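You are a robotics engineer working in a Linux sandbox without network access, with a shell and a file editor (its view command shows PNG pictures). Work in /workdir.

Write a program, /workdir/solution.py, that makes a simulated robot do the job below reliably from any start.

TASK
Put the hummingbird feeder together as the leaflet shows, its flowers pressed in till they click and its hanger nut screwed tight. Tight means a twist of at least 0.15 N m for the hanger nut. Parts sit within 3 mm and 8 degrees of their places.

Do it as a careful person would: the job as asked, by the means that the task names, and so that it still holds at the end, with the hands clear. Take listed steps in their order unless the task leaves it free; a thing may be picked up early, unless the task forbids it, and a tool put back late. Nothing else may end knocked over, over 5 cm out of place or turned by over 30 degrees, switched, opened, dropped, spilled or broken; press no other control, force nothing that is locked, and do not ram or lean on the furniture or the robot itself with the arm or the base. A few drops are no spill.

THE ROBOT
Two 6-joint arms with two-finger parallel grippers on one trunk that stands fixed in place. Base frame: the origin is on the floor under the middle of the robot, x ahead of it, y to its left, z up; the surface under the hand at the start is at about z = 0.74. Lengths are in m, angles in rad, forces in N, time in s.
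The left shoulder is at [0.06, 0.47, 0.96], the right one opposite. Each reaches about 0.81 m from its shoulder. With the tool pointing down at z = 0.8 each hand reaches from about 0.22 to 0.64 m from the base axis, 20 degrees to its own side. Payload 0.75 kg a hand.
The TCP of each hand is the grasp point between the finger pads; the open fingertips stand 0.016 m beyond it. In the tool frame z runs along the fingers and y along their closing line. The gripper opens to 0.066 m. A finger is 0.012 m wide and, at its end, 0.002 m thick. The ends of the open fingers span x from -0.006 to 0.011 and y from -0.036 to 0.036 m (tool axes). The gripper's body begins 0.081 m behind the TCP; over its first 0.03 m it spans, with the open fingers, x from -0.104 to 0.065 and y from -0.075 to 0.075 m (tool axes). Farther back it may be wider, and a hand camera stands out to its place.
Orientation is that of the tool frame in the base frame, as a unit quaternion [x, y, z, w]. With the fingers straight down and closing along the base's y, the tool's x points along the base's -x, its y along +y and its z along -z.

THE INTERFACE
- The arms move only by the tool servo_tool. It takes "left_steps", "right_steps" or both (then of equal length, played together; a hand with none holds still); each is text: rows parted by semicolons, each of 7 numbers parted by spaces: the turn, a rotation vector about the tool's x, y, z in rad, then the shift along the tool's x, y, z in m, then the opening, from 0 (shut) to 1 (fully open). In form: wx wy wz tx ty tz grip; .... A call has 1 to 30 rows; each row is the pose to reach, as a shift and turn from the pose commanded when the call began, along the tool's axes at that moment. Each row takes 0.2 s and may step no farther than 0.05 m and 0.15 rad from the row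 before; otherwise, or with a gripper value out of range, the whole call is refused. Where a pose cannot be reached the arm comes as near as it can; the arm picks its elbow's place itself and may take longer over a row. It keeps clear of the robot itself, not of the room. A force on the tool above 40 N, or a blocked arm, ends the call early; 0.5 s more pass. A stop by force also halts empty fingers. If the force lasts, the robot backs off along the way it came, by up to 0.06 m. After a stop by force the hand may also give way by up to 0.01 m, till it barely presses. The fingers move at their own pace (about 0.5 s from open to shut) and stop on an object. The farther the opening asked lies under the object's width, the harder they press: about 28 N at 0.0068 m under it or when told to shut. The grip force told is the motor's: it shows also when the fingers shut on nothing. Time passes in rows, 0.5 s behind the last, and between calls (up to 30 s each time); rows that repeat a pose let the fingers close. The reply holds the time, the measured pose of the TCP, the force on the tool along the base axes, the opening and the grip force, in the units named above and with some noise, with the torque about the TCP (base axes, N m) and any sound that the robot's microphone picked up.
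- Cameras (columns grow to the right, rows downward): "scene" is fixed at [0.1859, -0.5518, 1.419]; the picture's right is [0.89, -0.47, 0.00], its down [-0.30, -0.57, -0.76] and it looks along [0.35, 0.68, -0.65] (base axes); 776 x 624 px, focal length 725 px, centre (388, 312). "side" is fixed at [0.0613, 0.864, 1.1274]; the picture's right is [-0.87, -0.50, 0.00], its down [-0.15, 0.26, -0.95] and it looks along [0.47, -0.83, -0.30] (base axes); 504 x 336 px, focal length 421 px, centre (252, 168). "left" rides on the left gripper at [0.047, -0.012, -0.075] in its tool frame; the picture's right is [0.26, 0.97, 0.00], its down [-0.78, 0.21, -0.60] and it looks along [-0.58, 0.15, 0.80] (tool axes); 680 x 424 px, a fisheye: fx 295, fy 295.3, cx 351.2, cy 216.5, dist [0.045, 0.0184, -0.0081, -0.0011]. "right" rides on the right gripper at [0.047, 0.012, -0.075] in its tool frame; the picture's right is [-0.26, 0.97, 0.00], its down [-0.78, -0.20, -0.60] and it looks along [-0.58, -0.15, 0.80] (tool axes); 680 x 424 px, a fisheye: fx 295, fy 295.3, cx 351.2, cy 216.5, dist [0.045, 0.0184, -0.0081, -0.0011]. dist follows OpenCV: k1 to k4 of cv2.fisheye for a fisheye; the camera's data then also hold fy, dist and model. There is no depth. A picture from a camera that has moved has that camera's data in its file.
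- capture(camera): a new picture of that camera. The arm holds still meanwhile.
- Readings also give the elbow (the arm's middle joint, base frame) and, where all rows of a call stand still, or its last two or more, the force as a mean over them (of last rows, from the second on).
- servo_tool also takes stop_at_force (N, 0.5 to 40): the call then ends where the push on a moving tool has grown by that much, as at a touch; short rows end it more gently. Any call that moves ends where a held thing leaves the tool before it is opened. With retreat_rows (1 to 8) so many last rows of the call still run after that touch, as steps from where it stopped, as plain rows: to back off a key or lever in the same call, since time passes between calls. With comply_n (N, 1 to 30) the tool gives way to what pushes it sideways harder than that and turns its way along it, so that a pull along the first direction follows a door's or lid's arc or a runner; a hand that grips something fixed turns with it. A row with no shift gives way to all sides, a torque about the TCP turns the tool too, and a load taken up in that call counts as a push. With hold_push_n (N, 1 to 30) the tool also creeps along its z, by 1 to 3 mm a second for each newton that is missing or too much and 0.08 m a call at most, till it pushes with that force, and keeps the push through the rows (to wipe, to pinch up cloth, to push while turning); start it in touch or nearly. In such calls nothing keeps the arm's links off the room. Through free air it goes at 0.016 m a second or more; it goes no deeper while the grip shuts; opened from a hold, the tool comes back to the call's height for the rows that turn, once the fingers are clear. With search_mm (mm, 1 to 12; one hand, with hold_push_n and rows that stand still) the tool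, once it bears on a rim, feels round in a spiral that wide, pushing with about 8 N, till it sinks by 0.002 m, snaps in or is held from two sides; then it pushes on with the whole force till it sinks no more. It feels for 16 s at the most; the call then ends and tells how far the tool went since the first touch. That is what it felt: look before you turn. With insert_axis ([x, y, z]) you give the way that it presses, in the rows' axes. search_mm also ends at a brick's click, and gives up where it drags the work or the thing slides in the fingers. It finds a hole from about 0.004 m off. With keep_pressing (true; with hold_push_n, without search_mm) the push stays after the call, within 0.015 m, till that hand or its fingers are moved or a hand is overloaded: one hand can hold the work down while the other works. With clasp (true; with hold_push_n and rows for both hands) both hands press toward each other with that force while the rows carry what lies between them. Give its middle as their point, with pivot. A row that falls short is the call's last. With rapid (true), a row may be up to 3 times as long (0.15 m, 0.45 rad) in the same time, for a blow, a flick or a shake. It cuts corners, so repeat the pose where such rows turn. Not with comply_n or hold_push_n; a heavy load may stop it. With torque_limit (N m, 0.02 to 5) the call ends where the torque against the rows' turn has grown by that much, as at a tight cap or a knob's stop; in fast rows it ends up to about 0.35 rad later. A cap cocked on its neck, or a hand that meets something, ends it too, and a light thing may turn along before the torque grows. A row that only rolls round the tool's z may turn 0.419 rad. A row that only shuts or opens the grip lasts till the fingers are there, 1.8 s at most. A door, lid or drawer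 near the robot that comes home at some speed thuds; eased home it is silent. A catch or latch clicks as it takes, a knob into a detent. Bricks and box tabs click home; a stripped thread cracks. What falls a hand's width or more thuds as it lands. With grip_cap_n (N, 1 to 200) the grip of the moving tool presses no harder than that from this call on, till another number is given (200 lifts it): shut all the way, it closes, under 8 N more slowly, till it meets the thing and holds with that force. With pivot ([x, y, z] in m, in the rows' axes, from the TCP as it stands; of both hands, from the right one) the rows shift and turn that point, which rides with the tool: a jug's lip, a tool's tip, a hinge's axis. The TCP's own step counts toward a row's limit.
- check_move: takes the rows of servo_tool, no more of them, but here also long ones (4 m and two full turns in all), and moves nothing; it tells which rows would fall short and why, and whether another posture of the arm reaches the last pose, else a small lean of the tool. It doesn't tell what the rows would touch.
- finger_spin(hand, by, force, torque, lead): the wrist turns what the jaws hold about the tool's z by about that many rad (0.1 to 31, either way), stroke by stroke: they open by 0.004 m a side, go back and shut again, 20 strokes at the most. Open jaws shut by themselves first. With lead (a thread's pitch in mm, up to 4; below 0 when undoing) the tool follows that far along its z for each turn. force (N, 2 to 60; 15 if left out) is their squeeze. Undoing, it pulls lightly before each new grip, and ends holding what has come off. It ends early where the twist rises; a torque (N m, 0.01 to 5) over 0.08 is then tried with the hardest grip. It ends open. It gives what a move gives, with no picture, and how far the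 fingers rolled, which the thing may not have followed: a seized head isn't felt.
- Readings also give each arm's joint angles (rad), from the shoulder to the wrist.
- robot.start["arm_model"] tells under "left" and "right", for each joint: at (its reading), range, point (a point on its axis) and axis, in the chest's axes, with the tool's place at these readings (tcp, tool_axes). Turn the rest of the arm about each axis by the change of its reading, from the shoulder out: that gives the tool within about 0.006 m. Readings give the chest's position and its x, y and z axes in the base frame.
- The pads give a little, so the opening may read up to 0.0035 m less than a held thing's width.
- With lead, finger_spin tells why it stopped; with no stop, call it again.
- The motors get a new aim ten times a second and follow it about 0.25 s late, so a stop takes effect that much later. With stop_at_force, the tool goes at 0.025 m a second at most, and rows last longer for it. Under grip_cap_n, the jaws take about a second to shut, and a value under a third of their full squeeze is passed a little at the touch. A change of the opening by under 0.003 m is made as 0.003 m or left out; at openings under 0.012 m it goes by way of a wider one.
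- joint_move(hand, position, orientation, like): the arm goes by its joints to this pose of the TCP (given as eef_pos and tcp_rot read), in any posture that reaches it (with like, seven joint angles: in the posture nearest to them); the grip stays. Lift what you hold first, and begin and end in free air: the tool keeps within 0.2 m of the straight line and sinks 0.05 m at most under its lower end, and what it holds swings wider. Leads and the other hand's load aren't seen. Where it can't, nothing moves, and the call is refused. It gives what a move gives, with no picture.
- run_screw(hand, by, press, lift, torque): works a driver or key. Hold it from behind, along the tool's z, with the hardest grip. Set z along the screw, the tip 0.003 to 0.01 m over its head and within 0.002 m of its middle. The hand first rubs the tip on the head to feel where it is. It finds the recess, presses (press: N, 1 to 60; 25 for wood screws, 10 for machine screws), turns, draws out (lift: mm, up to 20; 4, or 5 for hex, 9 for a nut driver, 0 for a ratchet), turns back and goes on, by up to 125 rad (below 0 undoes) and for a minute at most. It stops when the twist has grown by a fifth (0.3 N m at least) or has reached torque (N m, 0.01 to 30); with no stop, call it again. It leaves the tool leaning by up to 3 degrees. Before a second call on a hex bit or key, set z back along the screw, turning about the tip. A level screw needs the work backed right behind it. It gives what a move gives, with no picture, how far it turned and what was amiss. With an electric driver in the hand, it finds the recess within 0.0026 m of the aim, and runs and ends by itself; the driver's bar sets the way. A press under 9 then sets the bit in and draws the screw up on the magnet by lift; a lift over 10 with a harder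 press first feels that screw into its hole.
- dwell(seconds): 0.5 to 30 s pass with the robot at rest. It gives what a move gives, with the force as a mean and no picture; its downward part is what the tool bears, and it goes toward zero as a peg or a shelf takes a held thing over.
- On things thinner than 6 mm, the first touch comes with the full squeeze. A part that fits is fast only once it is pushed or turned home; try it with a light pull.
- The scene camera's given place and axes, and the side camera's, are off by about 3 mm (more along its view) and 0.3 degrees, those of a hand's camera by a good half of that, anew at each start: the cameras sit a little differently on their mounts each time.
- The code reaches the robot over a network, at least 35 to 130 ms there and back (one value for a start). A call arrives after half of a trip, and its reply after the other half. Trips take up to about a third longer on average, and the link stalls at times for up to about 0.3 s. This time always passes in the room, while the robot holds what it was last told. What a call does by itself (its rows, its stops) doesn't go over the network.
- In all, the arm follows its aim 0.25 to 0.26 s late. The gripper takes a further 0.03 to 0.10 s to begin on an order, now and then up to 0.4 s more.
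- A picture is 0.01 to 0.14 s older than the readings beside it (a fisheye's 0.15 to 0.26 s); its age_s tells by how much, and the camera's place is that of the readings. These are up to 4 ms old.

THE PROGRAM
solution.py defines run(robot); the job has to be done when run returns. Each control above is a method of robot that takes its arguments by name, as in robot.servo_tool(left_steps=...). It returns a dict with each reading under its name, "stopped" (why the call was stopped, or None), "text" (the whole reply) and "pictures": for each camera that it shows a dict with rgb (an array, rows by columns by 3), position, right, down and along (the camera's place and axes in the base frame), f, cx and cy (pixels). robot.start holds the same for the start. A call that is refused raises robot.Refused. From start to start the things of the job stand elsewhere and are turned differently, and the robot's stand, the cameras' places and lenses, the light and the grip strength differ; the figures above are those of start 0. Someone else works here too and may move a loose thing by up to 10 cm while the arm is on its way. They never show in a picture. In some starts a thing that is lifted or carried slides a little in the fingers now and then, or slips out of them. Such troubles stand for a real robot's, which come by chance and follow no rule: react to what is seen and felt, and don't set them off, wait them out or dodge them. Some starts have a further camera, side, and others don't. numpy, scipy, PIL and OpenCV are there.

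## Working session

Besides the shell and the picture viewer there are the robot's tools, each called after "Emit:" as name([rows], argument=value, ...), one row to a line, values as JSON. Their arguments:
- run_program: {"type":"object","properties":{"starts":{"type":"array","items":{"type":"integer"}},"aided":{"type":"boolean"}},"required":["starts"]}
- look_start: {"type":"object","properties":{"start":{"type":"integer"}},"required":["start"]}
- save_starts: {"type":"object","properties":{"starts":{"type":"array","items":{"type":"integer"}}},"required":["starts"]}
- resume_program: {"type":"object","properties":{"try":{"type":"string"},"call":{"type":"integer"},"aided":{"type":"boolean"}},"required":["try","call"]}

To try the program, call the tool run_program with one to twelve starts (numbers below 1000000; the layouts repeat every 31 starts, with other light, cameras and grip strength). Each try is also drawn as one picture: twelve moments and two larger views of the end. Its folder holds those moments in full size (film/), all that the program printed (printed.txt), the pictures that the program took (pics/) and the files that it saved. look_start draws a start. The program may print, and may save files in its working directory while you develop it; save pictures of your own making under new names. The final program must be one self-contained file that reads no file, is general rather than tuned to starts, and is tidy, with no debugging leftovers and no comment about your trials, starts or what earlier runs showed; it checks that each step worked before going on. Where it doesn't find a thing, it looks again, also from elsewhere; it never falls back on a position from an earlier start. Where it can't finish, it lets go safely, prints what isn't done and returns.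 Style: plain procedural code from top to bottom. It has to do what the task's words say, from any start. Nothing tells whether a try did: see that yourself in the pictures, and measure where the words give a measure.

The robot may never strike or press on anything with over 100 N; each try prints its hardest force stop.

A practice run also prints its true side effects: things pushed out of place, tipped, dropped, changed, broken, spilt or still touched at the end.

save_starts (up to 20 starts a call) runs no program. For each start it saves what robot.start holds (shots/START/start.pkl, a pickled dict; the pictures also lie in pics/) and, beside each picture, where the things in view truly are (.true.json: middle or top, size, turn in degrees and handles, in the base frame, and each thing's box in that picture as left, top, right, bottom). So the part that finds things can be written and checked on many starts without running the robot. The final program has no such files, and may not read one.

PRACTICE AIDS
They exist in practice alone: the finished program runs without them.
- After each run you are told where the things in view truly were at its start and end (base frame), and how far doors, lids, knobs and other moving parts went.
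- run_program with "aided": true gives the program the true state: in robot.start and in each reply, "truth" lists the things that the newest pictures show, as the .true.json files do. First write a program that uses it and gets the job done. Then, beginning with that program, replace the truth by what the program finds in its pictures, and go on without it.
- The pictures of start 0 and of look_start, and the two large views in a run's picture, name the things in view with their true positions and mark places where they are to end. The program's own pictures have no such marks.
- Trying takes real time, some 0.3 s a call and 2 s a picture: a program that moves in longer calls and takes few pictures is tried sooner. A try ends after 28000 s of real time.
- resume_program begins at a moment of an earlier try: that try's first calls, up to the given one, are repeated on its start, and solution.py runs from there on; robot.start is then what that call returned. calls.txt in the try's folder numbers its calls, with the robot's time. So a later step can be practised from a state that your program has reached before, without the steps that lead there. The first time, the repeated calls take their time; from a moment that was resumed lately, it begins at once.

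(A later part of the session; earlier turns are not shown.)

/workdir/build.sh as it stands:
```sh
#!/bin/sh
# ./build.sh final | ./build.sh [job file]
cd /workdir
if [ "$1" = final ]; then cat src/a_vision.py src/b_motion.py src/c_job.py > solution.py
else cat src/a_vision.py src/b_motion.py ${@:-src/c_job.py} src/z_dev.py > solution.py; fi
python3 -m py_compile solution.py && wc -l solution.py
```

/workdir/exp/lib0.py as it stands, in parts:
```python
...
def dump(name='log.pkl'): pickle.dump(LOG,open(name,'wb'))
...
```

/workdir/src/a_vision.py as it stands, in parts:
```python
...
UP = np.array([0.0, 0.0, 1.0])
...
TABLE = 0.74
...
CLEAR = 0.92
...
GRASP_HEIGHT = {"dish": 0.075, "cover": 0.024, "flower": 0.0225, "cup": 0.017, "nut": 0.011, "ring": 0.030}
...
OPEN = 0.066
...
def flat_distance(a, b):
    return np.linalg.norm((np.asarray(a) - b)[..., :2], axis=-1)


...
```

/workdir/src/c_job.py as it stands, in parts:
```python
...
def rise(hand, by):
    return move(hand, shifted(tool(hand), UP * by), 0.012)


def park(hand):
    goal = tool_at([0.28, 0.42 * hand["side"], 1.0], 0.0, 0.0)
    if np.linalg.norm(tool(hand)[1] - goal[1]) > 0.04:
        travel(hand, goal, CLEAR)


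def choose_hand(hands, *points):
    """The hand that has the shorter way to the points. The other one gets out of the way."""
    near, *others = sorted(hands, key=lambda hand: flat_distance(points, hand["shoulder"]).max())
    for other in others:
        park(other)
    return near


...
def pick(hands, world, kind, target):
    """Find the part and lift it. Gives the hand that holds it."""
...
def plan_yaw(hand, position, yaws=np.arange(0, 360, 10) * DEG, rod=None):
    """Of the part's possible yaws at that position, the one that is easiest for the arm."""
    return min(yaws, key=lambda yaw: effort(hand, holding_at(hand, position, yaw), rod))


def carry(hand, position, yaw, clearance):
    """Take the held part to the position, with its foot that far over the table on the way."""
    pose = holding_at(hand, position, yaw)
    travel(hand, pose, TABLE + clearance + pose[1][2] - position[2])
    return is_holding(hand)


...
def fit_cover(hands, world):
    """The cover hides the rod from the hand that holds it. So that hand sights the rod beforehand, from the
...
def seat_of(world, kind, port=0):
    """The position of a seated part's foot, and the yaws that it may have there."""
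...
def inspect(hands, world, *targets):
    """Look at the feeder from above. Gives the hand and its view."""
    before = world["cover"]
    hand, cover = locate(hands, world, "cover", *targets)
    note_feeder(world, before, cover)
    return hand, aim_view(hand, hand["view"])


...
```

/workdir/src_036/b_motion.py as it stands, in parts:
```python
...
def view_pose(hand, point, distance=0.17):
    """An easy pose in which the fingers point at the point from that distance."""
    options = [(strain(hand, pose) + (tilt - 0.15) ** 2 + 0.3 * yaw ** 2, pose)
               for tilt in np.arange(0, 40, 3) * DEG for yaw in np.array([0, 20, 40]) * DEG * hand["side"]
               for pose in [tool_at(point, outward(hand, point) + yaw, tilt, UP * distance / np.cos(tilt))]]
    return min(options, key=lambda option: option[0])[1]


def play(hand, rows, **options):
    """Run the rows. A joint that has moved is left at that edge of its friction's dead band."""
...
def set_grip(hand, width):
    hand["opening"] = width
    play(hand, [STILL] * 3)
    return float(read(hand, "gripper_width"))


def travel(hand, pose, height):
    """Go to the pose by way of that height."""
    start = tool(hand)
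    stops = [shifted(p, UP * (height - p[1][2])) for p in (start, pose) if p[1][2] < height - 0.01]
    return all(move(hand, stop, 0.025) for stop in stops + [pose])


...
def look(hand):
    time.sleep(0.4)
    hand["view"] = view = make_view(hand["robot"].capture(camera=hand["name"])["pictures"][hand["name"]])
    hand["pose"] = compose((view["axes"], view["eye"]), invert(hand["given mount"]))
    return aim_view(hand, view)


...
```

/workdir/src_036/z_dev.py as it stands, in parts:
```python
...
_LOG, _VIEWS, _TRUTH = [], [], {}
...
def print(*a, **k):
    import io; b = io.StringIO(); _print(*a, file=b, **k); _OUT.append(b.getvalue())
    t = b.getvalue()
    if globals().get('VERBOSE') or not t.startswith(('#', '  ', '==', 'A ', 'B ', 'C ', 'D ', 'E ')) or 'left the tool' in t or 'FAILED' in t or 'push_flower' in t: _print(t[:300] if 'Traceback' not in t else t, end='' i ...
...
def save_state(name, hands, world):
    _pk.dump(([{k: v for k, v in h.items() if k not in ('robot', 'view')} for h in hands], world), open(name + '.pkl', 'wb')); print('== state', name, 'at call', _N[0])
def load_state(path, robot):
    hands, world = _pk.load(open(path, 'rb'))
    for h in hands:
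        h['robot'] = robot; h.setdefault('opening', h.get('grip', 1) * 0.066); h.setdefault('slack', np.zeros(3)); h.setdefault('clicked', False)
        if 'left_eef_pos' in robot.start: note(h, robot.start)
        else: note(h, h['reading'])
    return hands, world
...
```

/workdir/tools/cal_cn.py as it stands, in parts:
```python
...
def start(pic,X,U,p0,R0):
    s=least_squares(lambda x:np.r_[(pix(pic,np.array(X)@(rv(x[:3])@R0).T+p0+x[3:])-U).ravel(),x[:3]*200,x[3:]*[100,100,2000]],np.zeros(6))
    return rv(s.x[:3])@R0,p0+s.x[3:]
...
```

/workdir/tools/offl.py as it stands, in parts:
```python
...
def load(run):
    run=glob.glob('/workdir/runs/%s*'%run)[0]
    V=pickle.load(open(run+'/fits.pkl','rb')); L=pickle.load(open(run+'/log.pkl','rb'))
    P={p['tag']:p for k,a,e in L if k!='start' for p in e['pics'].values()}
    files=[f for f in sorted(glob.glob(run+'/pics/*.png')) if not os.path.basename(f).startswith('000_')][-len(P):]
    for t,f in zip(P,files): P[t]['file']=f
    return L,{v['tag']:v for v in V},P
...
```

```bash
cd /workdir; ls runs/041_start115 runs/041_start115/film | head -40; ls runs/041_start115/pics | grep png | tr '\n' ' '; echo; sed -n 1,5p runs/041_start115/calls.txt | cut -c1-300; wc -l runs/041_start115/calls.txt
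```

```text
runs/041_start115:
calls.txt
film
film.png
pics
printed.txt
solution.py

runs/041_start115/film:
00_0s.png
01_21s.png
02_45s.png
03_70s.png
04_93s.png
05_124s.png
06_156s.png
07_196s.png
08_242s.png
09_301s.png
10_374s.png
11_462s.png
000_left.png 000_right.png 000_scene.png 000_side.png 002_left.png 004_right.png 005_scene.png 009_right.png 011_right.png 015_left.png 018_left.png 020_left.png 026_left.png 029_left.png 048_left.png 052_left.png 055_left.png 059_right.png 061_right.png 064_right.png 066_right.png 072_right.png 076_right.png 095_left.png 099_left.png 103_left.png 105_left.png 107_left.png 113_left.png 117_left.png 123_right.png 125_left.png 143_left.png 147_right.png 149_right.png 151_right.png 153_right.png 158_right.png 161_right.png 164_right.png 167_right.png 190_right.png 192_right.png 194_right.png 200_right.png 203_right.png 207_right.png 209_right.png 223_right.png 225_right.png 228_right.png 232_right.png 239_right.png 243_right.png 248_left.png 252_right.png 254_right.png 256_right.png 258_right.png 264_right.png 272_right.png 275_right.png 277_right.png 301_right.png 303_right.png 305_right.png 312_right.png 315_right.png 318_right.png 320_right.png 336_right.png 338_right.png 340_right.png 342_right.png 347_right.png 349_right.png 351_right.png 355_right.png 357_right.png 359_right.png 363_right.png 366_right.png 368_right.png 372_right.png 374_right.png 376_right.png 
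1 2.0 s servo_tool
2 2.5 s capture
3 4.2 s servo_tool
4 4.7 s capture
5 4.8 s capture
337 runs/041_start115/calls.txt
```

View /workdir/runs/041_start115/film.png

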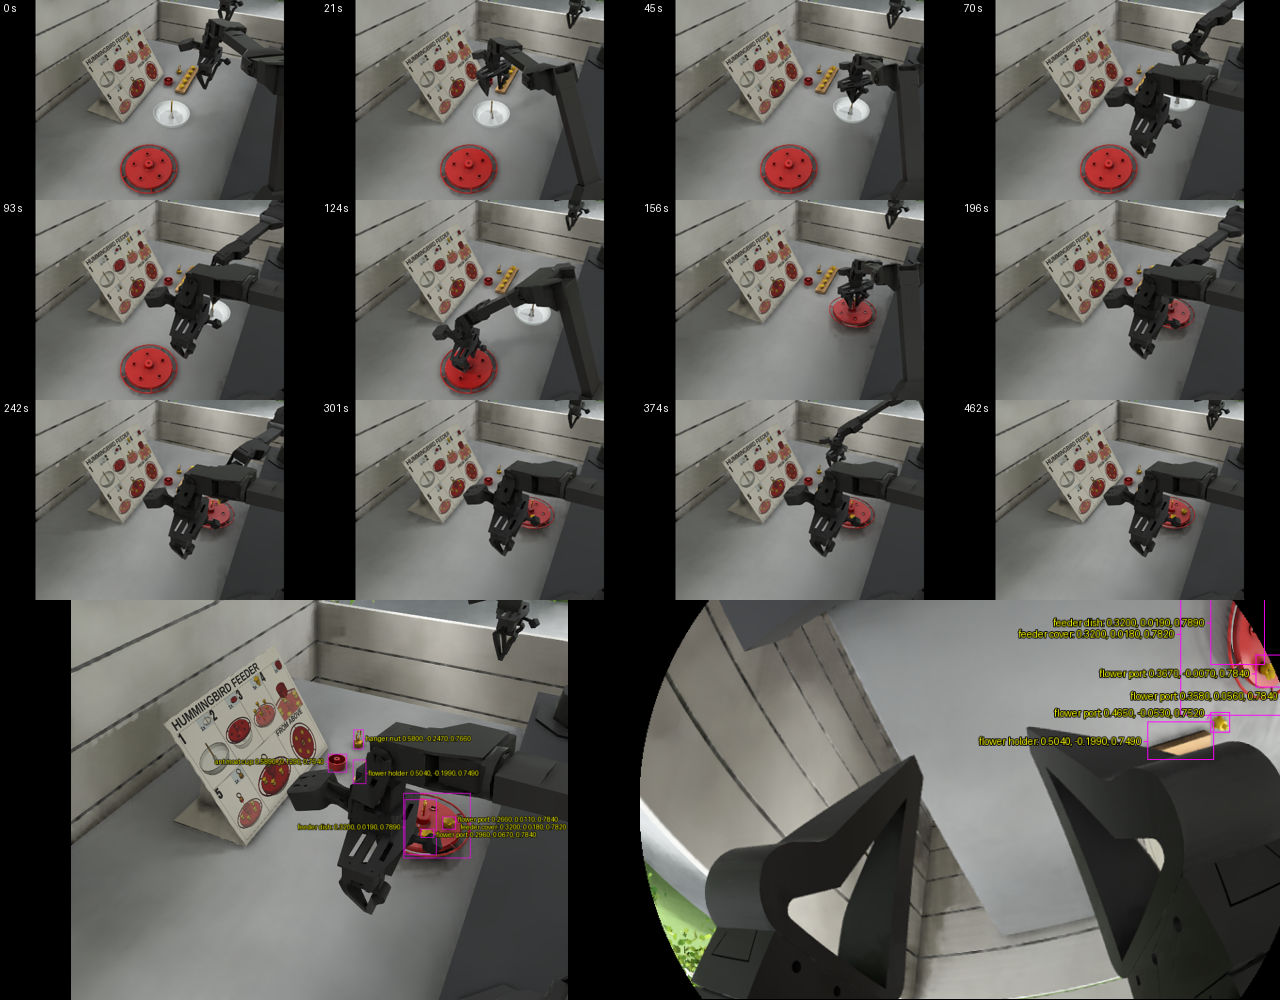

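```bash
cd /workdir; cat tools/grid.py; cat > tools/mont.py <<'E'
# mont.py run out cols scale from to : montage of the run's pictures
import sys,glob,os,cv2,numpy as np
run=glob.glob('/workdir/runs/%s*'%sys.argv[1])[0]; out,cols,sc,a,b=sys.argv[2],int(sys.argv[3]),float(sys.argv[4]),int(sys.argv[5]),int(sys.argv[6])
ims=[]
for f in sorted(glob.glob(run+'/pics/*.png')):
    n=os.path.basename(f)
    if a<=int(n[:3])<=b and ('left' in n or 'right' in n):
        im=cv2.resize(cv2.imread(f),None,fx=sc,fy=sc,interpolation=cv2.INTER_AREA); cv2.putText(im,n[:-4],(3,14),0,0.45,(255,0,255),1); ims.append(im)
while len(ims)%cols: ims.append(np.zeros_like(ims[0]))
cv2.imwrite(out,np.vstack([np.hstack(ims[i:i+cols]) for i in range(0,len(ims),cols)]))
E
python3 tools/mont.py 041_start115 view/m.png 4 0.5 192 275
```

```text
import sys,numpy as np,cv2,glob,os
# usage: grid.py out cols scale [crop x0,y0,x1,y1|-] files...
out,cols,scale,crop=sys.argv[1],int(sys.argv[2]),float(sys.argv[3]),sys.argv[4]
ims=[]
for f in sys.argv[5:]:
    im=cv2.imread(f)
    if crop!='-':
        x0,y0,x1,y1=map(int,crop.split(',')); im=im[y0:y1,x0:x1]
    im=cv2.resize(im,None,fx=scale,fy=scale,interpolation=cv2.INTER_CUBIC if scale>1 else cv2.INTER_AREA)
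    cv2.putText(im,os.path.basename(f)[:-4],(3,14),0,0.5,(255,0,255),1); ims.append(im)
H=max(i.shape[0] for i in ims);W=max(i.shape[1] for i in ims)
ims=[cv2.copyMakeBorder(i,0,H-i.shape[0],0,W-i.shape[1],0) for i in ims]
while len(ims)%cols: ims.append(np.zeros_like(ims[0]))
cv2.imwrite(out,np.vstack([np.hstack(ims[i:i+cols]) for i in range(0,len(ims),cols)]))
```

View /workdir/view/m.png

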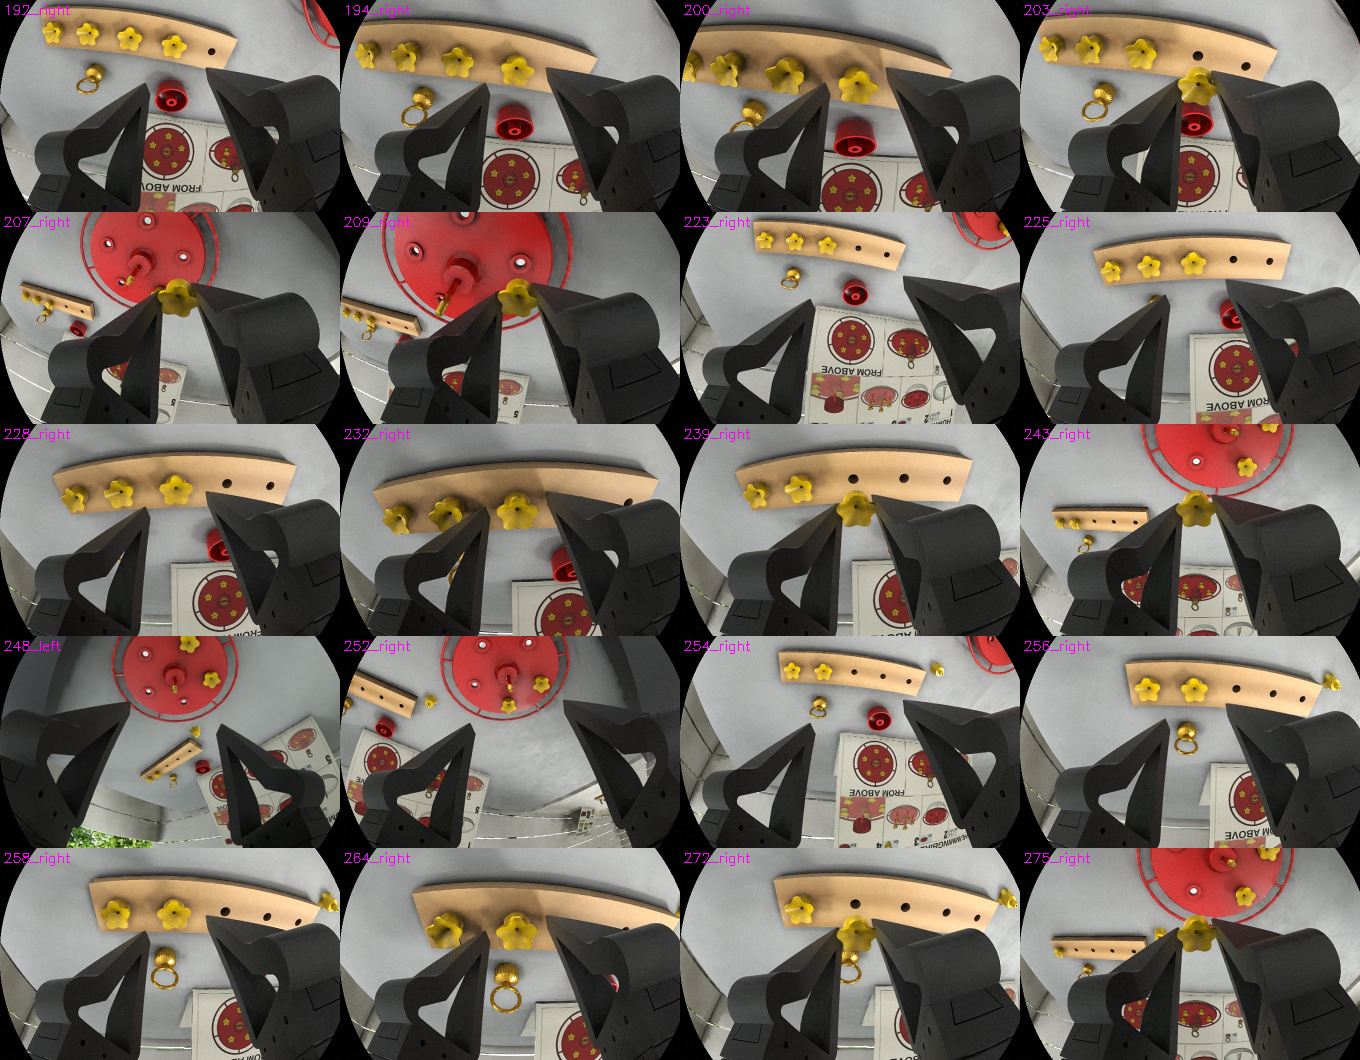

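```bash
cd /workdir; P=runs/041_start115/pics; python3 tools/grid.py view/m.png 4 2 270,100,440,240 $P/200_right.png $P/203_right.png $P/207_right.png $P/209_right.png $P/232_right.png $P/239_right.png $P/243_right.png $P/272_right.png; awk '{print $1,$2,$4}' runs/041_start115/calls.txt | sed -n 195,225p | tr '\n' ';'; cat $P/243_right.json | tr -d ' \n' | cut -c1-600
```

```text
195 269.8 capture;196 271.3 servo_tool;197 272.3 servo_tool;198 273.2 servo_tool;199 273.7 capture;200 275.0 servo_tool;201 276.0 servo_tool;202 277.0 servo_tool;203 278.0 servo_tool;204 279.4 servo_tool;205 280.5 servo_tool;206 281.0 capture;207 282.6 servo_tool;208 285.1 servo_tool;209 285.6 capture;210 287.5 servo_tool;211 288.9 servo_tool;212 293.1 servo_tool;213 296.9 servo_tool;214 297.4 capture;215 301.3 servo_tool;216 305.5 servo_tool;217 306.0 capture;218 308.9 servo_tool;219 309.4 capture;220 311.4 servo_tool;221 311.9 capture;222 313.3 servo_tool;223 313.8 capture;224 315.1 servo_tool;225 316.1 servo_tool;{"position":[0.3208,-0.0214,0.9708],"right":[-0.2044,0.9775,-0.0514],"down":[0.7099,0.1842,0.6798],"along":[0.6741,0.1025,-0.7316],"f":295.0,"cx":351.2,"cy":216.5,"fy":295.3,"dist":[0.045,0.0184,-0.0081,-0.0011],"model":"fisheye","age_s":0.2}
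```

View /workdir/view/m.png

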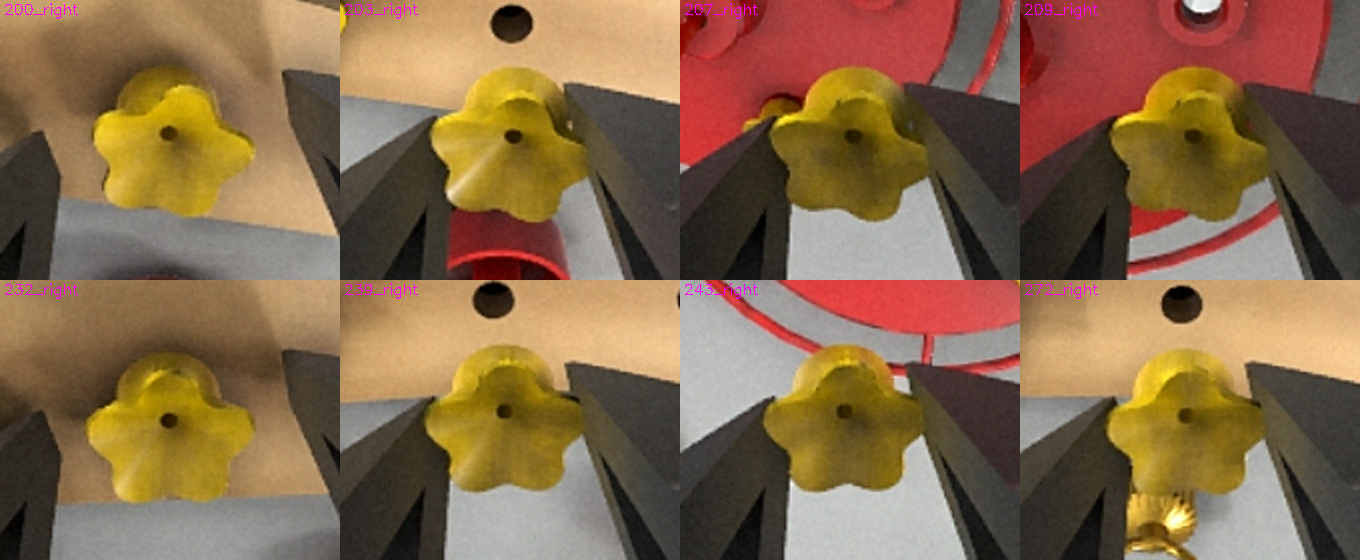

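```bash
cd /workdir; cat > solution.py <<'E'
def run(robot):
    print(robot.start['text'][:1500])
    for t in robot.start.get('truth', []):
        if 'flower port' in t['name']: print(t)
    for k in range(3):
        r = robot.dwell(seconds=0.5)
        print([l for l in r['text'].split('\n') if 'heard' in l], [(t['centre'], t['tilt']) for t in r.get('truth', []) if t['name'] == 'flower port'])
    print({k: [(j['range']) for j in v] if isinstance(v, list) else v.keys() for k, v in robot.start.get('arm_model', {}).items()})
E
```

```text
(no output)
```

Emit:
resume_program(try="041_start115", call=210, aided=true)

```text
start 115: the program ran to its end; ended at 291 s after 3 calls; force stops 0; side effects: none; picture: runs/042_start115/film.png
truly, at the start (base frame, m): feeder dish middle [0.469, 0.099, 0.789], turned -114.0 degrees; feeder cover middle [0.433, 0.367, 0.755], turned -110.0 degrees; ant moat cup middle [0.589, -0.129, 0.754], turned -99.0 degrees; flower port middle [0.505, -0.102, 0.761], turned -87.0 degrees; flower port middle [0.507, -0.149, 0.761], turned -87.0 degrees; flower port middle [0.51, -0.196, 0.761], turned -87.0 degrees; flower port middle [0.512, -0.243, 0.761], turned -87.0 degrees; flower port middle [0.514, -0.29, 0.761], turned -87.0 degrees; hanger nut middle [0.58, -0.247, 0.766], turned -93.0 degrees; flower holder middle [0.51, -0.196, 0.749], turned -87.0 degrees; feeder leaflet middle [0.739, 0.014, 0.873], turned -89.0 degrees
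truly, at the end (base frame, m): feeder dish middle [0.321, 0.02, 0.789], turned -134.0 degrees; feeder cover middle [0.321, 0.02, 0.782], turned -155.0 degrees; ant moat cup middle [0.589, -0.129, 0.754], turned -99.0 degrees; flower port middle [0.36, 0.057, 0.784], turned -84.0 degrees; flower port middle [0.298, 0.069, 0.784], turned -82.0 degrees; flower port middle [0.465, -0.053, 0.752], turned 149.0 degrees; flower port middle [0.508, -0.244, 0.761], turned -81.0 degrees; flower port middle [0.511, -0.291, 0.761], turned -84.0 degrees; hanger nut middle [0.58, -0.247, 0.766], turned -93.0 degrees; flower holder middle [0.505, -0.198, 0.749], turned -86.0 degrees; feeder leaflet middle [0.739, 0.014, 0.873], turned -89.0 degrees
clock: 287.5
left_eef_pos: [0.2844, 0.4215, 1.0066]
left_tcp_rot: [-0.002, 1.0, -0.004, -0.009]
left_contact_force: [0.5, -0.3, 0.4]
left_torque: [-0.01, 0.02, 0.01]
left_gripper_width: 0.066
left_gripper_force: 0.0
left_joint angles: [0.202, -0.4, 0.0, 2.149, 0.012, 1.412, 0.202]
left_elbow: [-0.0008, 0.482, 1.259]
right_eef_pos: [0.3757, -0.011, 0.8334]
right_tcp_rot: [-0.213, 0.974, -0.018, 0.068]
right_contact_force: [0.1, 0.5, 0.1]
right_torque: [-0.13, 0.01, -0.02]
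right_gripper_width: 0.0
right_gripper_force: 25.9
right_joint angles: [1.012, 0.806, 0.0, 1.082, -0.133, 1.187, 0.627]
right_elbow: [0.197, -0.2521, 1.125]
right joints allow a turn about the tool's z of: [2.443, -3.665]
chest position: [-0.0, -0.0001, 0.9599]
chest axes: [[1.0, 0.0, 0.0], [0.0, 1.0, 0.0], [0.0, 0.0, 1.0]]
stopped in row 3 (right hand): the held thing left the tool; the commanded pose is now the measured one
{'name': 'flower port', 'centre': [0.36, 0.057, 0.784], 'size': [0.025, 0.025, 0.024], 'yaw': -84.0, 'tilt': 0, 'foot_top_z': [0.772, 0.796]}
{'name': 'flower port', 'centre': [0.298, 0.069, 0.784], 'size': [0.025, 0.025, 0.024], 'yaw': -82.0, 'tilt': 0, 'foot_top_z': [0.772, 0.796]}
{'name': 'flower port', 'centre': [0.465, -0.053, 0.752], 'size': [0.025, 0.025, 0.024], 'yaw': 149.0, 'tilt': 180, 'foot_top_z': [0.74, 0.764]}
{'name': 'flower port', 'centre': [0.508, -0.244, 0.761], 'size': [0.025, 0.025, 0.024], 'yaw': -81.0, 'tilt': 0, 'foot_top_z': [0.749, 0.773]}
{'name': 'flower port', 'centre': [0.511, -0.291, 0.761], 'size': [0.025, 0.025, 0.024], 'yaw': -84.0, 'tilt': 0, 'foot_top_z': [0.749, 0.773]}
[] [([0.36, 0.057, 0.784], 0), ([0.298, 0.069, 0.784], 0), ([0.465, -0.053, 0.752], 180), ([0.508, -0.244, 0.761], 0), ([0.511, -0.291, 0.761], 0)]
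[] [([0.36, 0.057, 0.784], 0), ([0.298, 0.069, 0.784], 0), ([0.465, -0.053, 0.752], 180), ([0.508, -0.244, 0.761], 0), ([0.511, -0.291, 0.761], 0)]
[] [([0.36, 0.057, 0.784], 0), ([0.298, 0.069, 0.784], 0), ([0.465, -0.053, 0.752], 180), ([0.508, -0.244, 0.761], 0), ([0.511, -0.291, 0.761], 0)]
{'left': dict_keys(['at', 'range', 'point', 'axis', 'slides', 'tcp', 'tool_axes']), 'right': dict_keys(['at', 'range', 'point', 'axis', 'slides', 'tcp', 'tool_axes'])}
```

```bash
cd /workdir
python3 - <<'E'
import pickle,numpy as np
s=pickle.load(open('shots/0/start.pkl','rb'))
for h in ('left','right'):
    m=s['arm_model'][h]; print(h,m['range']); print(m['axis'])
E
cat tools/kin.py; cat exp/state.py; ls runs/040_start20 runs/040_start18 | grep pkl; grep "== state" runs/040_start*/dev.txt; head -30 exp/e_ins.py
```

```text
left [[-3.05433, 3.05433], [-1.81514, 1.22173], [0.0, 0.0], [0.03491, 3.10669], [-3.05433, 3.05433], [-1.8326, 2.19911], [-3.05433, 3.05433]]
[[0.0, 0.0, -1.0], [0.7955, 0.606, 0.0], [0.0, 0.0, 0.0], [0.7955, 0.606, 0.0], [-0.602, 0.7902, 0.115], [0.7954, 0.6061, -0.0008], [0.0141, -0.0172, 0.9998]]
right [[-3.05433, 3.05433], [-1.81514, 1.22173], [0.0, 0.0], [0.03491, 3.10669], [-3.05433, 3.05433], [-1.8326, 2.19911], [-3.05433, 3.05433]]
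[[0.0, 0.0, 1.0], [-0.7634, 0.646, 0.0], [0.0, 0.0, 0.0], [-0.7634, 0.646, 0.0], [0.6369, 0.7526, 0.1669], [-0.7633, 0.646, -0.0004], [-0.0131, -0.0162, -0.9998]]
from vis import *
J=[0,1,3,4,5,6]
def fk(m,q,chest=np.array([0,0,.96])):
    R=np.eye(3); t=np.zeros(3); A=[];Pp=[]
    for j,a in zip(J,q):
        ax=unit(np.array(m['axis'][j])); pt=np.array(m['point'][j])
        A.append(R@ax); Pp.append(R@pt+t); Q=rv(ax*(a-m['at'][j]))
        t=R@(pt-Q@pt)+t; R=R@Q
    p=R@m['tcp']+t; A=np.array(A)
    return p+chest,R@Rot.from_matrix(np.array(m['tool_axes']).T).as_matrix(),np.vstack([np.cross(A,p-np.array(Pp)).T,A.T])
def ik(m,p,R,q):
    q=np.array(q,float)
    for _ in range(40):
        p0,R0,Jc=fk(m,q); e=np.r_[p-p0,Rot.from_matrix(R@R0.T).as_rotvec()]
        if abs(e).max()<1e-6: break
        d=np.linalg.solve(Jc.T@Jc+1e-6*np.eye(6),Jc.T@e); q+=d/max(1,abs(d).max()/.3)
    return q,abs(e).max()
STATE = '/workdir/runs/036_start18/fit_cover.pkl'
fit_cover.pkl
fit_flowers.pkl
fit_on_rodcup.pkl
fit_on_rodnut.pkl
fits.pkl
log.pkl
screw_nut.pkl
survey.pkl
fit_cover.pkl
fit_flowers.pkl
fit_on_rodcup.pkl
fit_on_rodnut.pkl
fits.pkl
log.pkl
screw_nut.pkl
survey.pkl
runs/040_start18/dev.txt:== state survey at call 8
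runs/040_start18/dev.txt:== state fit_cover at call 77
runs/040_start18/dev.txt:== state fit_flowers at call 309
runs/040_start18/dev.txt:== state fit_on_rodcup at call 341
runs/040_start18/dev.txt:== state fit_on_rodnut at call 374
runs/040_start18/dev.txt:== state screw_nut at call 537
runs/040_start20/dev.txt:== state survey at call 8
runs/040_start20/dev.txt:== state fit_cover at call 72
runs/040_start20/dev.txt:== state fit_flowers at call 254
runs/040_start20/dev.txt:== state fit_on_rodcup at call 293
runs/040_start20/dev.txt:== state fit_on_rodnut at call 329
runs/040_start20/dev.txt:== state screw_nut at call 501


def enter(hand, pose, point, step=0.002):
    stalls = 0
    height = place(tool(hand), point)[2] - place(pose, point)[2]
    while height > 0.001 and stalls < 2:
        move(hand, shifted(pose, UP * max(0.0, height - step)), 0.01, 1)
        before, height = height, place(tool(hand), point)[2] - place(pose, point)[2]
        stalls = stalls + 1 if before - height < 0.0006 else 0


def run(robot):
    hands, world = load_state(STATE, robot)
    left, right = hands
    inspect([left], world); park(left); inspect([right], world)
    touch = TOUCH['flower'] - SEAT['flower']
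    res = {}
    for port in sorted(range(5), key=lambda port: -flat_distance(seat_of(world, "flower", port)[0], right["shoulder"])):
        hand = pick(hands, world, "flower", seat_of(world, "flower", port)[0] + UP * GRASP_HEIGHT["flower"])
        line = ''
        for variant in 'CDACD':
            seat, yaw = hover(hand, world, 'flower', port)
            point = hand['held'][1]
            aim = seat - arm_plane(hand)[:, 0] * {'C': 0.0012, 'D': 0.0022}.get(variant, 0.0)
            descend(hand, holding_at(hand, aim + UP * (touch + 0.003), yaw), point, 0.0008)
            n = _N[0]
            if variant == 'B':
                enter(hand, holding_at(hand, seat + UP * 0.003, yaw), point)
            e0 = (held_pose(hand)[1] - seat) @ arm_plane(hand) * 1e3; n = _N[0] - n; f = read(hand, 'contact_force')[2]
            sink(hand)
```

View /workdir/start0/pics/000_side.png

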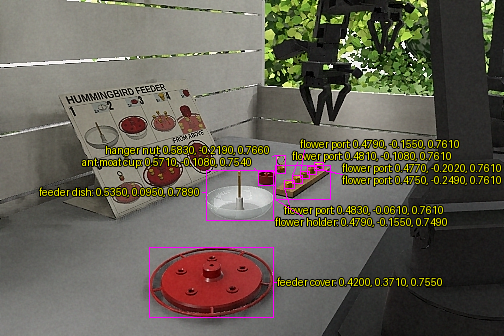

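View /workdir/start0/pics/000_scene.png

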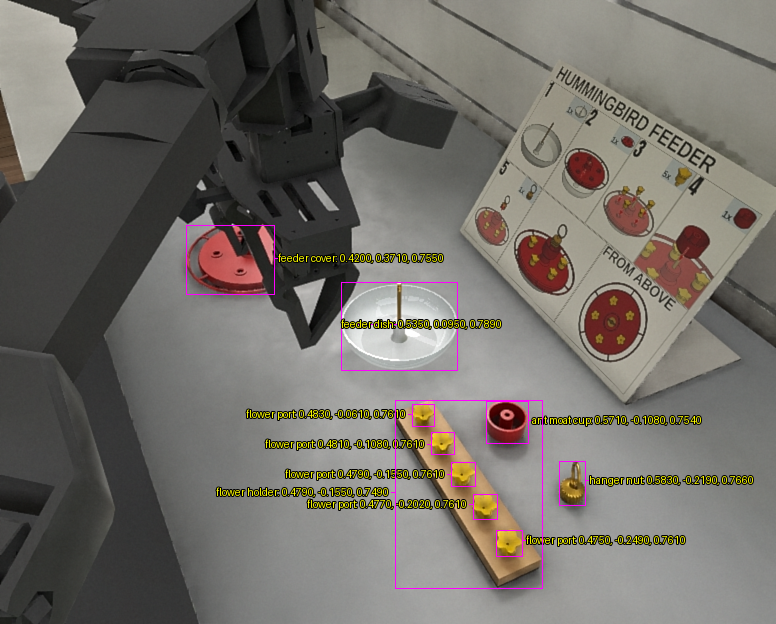

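```bash
cd /workdir; cat > exp/e_drop.py <<'E'


def run(robot):
    hands, world = load_state(STATE, robot)
    left, right = hands
    inspect([left], world); park(left); inspect([right], world)
    rng = np.random.default_rng(SEED)
    shots = []
    flowers = lambda: [t for t in robot.capture(camera='scene')['truth'] if t['name'] == 'flower port']
    for port, (share, height) in enumerate(DROPS):
        seat = seat_of(world, "flower", port)[0]
        hand = pick(hands, world, "flower", seat + UP * GRASP_HEIGHT["flower"])
        at = hand["source"] + (seat - hand["source"]) * share
        at[2] = TABLE + height
        carry(hand, at, plan_yaw(hand, at), 0.13)
        hand["opening"] = 0.03
        play(hand, [[0, 0, 0, *rng.uniform(-0.01, 0.01, 2), 0]])
        set_grip(hand, OPEN); rise(hand, 0.05)
    park(left); park(right)
    ts = flowers()
    print('cover', world['cover'][1])
    for t in ts:
        print('FL', t['centre'], 'yaw', t['yaw'], 'tilt', t['tilt'], t['foot_top_z'], 'r %.3f' % flat_distance(t['centre'], world['cover'][1]))
    save_state('dropped', hands, world)
    for t in ts:
        p = np.array([*t['centre'][:2], TABLE + 0.018])
        hand = choose_hand(hands, p)
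        for d in (0.2, 0.1):
            travel(hand, view_pose(hand, p + [*rng.uniform(-0.15, 0.15, 2) * d, 0], d), CLEAR if d > 0.15 else 0)
            v = look(hand)
            shots.append((t, d, {k: v[k] for k in ('axes', 'eye', 'focal', 'centre', 'dist', 'pivot')}, v['dev']['rgb'], _LOG[-1][2]['truth']))
    _pk.dump(shots, open('shots.pkl', 'wb'))
E
cat > exp/state.py <<'E'
STATE = '/workdir/runs/040_start20/fit_cover.pkl'
SEED = 1
DROPS = [(1.0, 0.05), (0.3, 0.13), (0.8, 0.13), (1.0, 0.07), (0.0, 0.09)]
E
./build.sh src/c_job.py exp/e_drop.py exp/state.py
```

```text
1421 solution.py
```

Emit:
resume_program(try="040_start20", call=72, aided=true)

```text
start 20: the program ran to its end; ended at 308 s after 145 calls; force stops 0; side effects: none; picture: runs/043_start20/film.png
truly, at the start (base frame, m): feeder dish middle [0.459, 0.119, 0.789], turned -72.0 degrees; feeder cover middle [0.475, 0.349, 0.755], turned -92.0 degrees; ant moat cup middle [0.531, -0.158, 0.754], turned -85.0 degrees; flower port middle [0.43, -0.035, 0.761], turned -86.0 degrees; flower port middle [0.434, -0.081, 0.761], turned -86.0 degrees; flower port middle [0.437, -0.128, 0.761], turned -86.0 degrees; flower port middle [0.441, -0.175, 0.761], turned -86.0 degrees; flower port middle [0.445, -0.222, 0.761], turned -86.0 degrees; hanger nut middle [0.623, -0.192, 0.766], turned -73.0 degrees; flower holder middle [0.437, -0.128, 0.749], turned -86.0 degrees
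truly, at the end (base frame, m): feeder dish middle [0.323, 0.098, 0.789], turned -82.0 degrees; feeder cover middle [0.322, 0.098, 0.782], turned -128.0 degrees; ant moat cup middle [0.531, -0.158, 0.754], turned -85.0 degrees; flower port middle [0.381, 0.113, 0.79], turned -50.0 degrees; flower port middle [0.4, 0.035, 0.75], turned -57.0 degrees; flower port middle [0.251, -0.03, 0.75], turned -104.0 degrees; flower port middle [0.276, 0.025, 0.785], turned 71.0 degrees; flower port middle [0.29, -0.248, 0.75], turned 130.0 degrees; hanger nut middle [0.623, -0.192, 0.766], turned -73.0 degrees; flower holder middle [0.437, -0.128, 0.749], turned -85.0 degrees
cover [0.3 0.1 0.8]
FL [0.381, 0.113, 0.79] yaw -50.0 tilt 0 [0.778, 0.802] r 0.063
FL [0.4, 0.035, 0.75] yaw -57.0 tilt 76 [0.733, 0.766] r 0.106
FL [0.251, -0.03, 0.75] yaw -104.0 tilt 76 [0.73, 0.769] r 0.149
FL [0.276, 0.025, 0.785] yaw 71.0 tilt 142 [0.767, 0.803] r 0.089
FL [0.29, -0.248, 0.75] yaw 130.0 tilt 76 [0.733, 0.766] r 0.352
END rel 9 dish -82
```

```bash
cd /workdir; ls runs/043_start20/pics | grep png | tail -11 | tr '\n' ' '; python3 tools/grid.py view/m.png 3 0.66 - $(ls runs/043_start20/pics/*.png | grep -v scene | tail -10)
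```

```text
226_left.png 228_left.png 231_left.png 233_left.png 238_right.png 240_right.png 245_left.png 247_left.png 251_right.png 253_right.png 254_scene.png 
```

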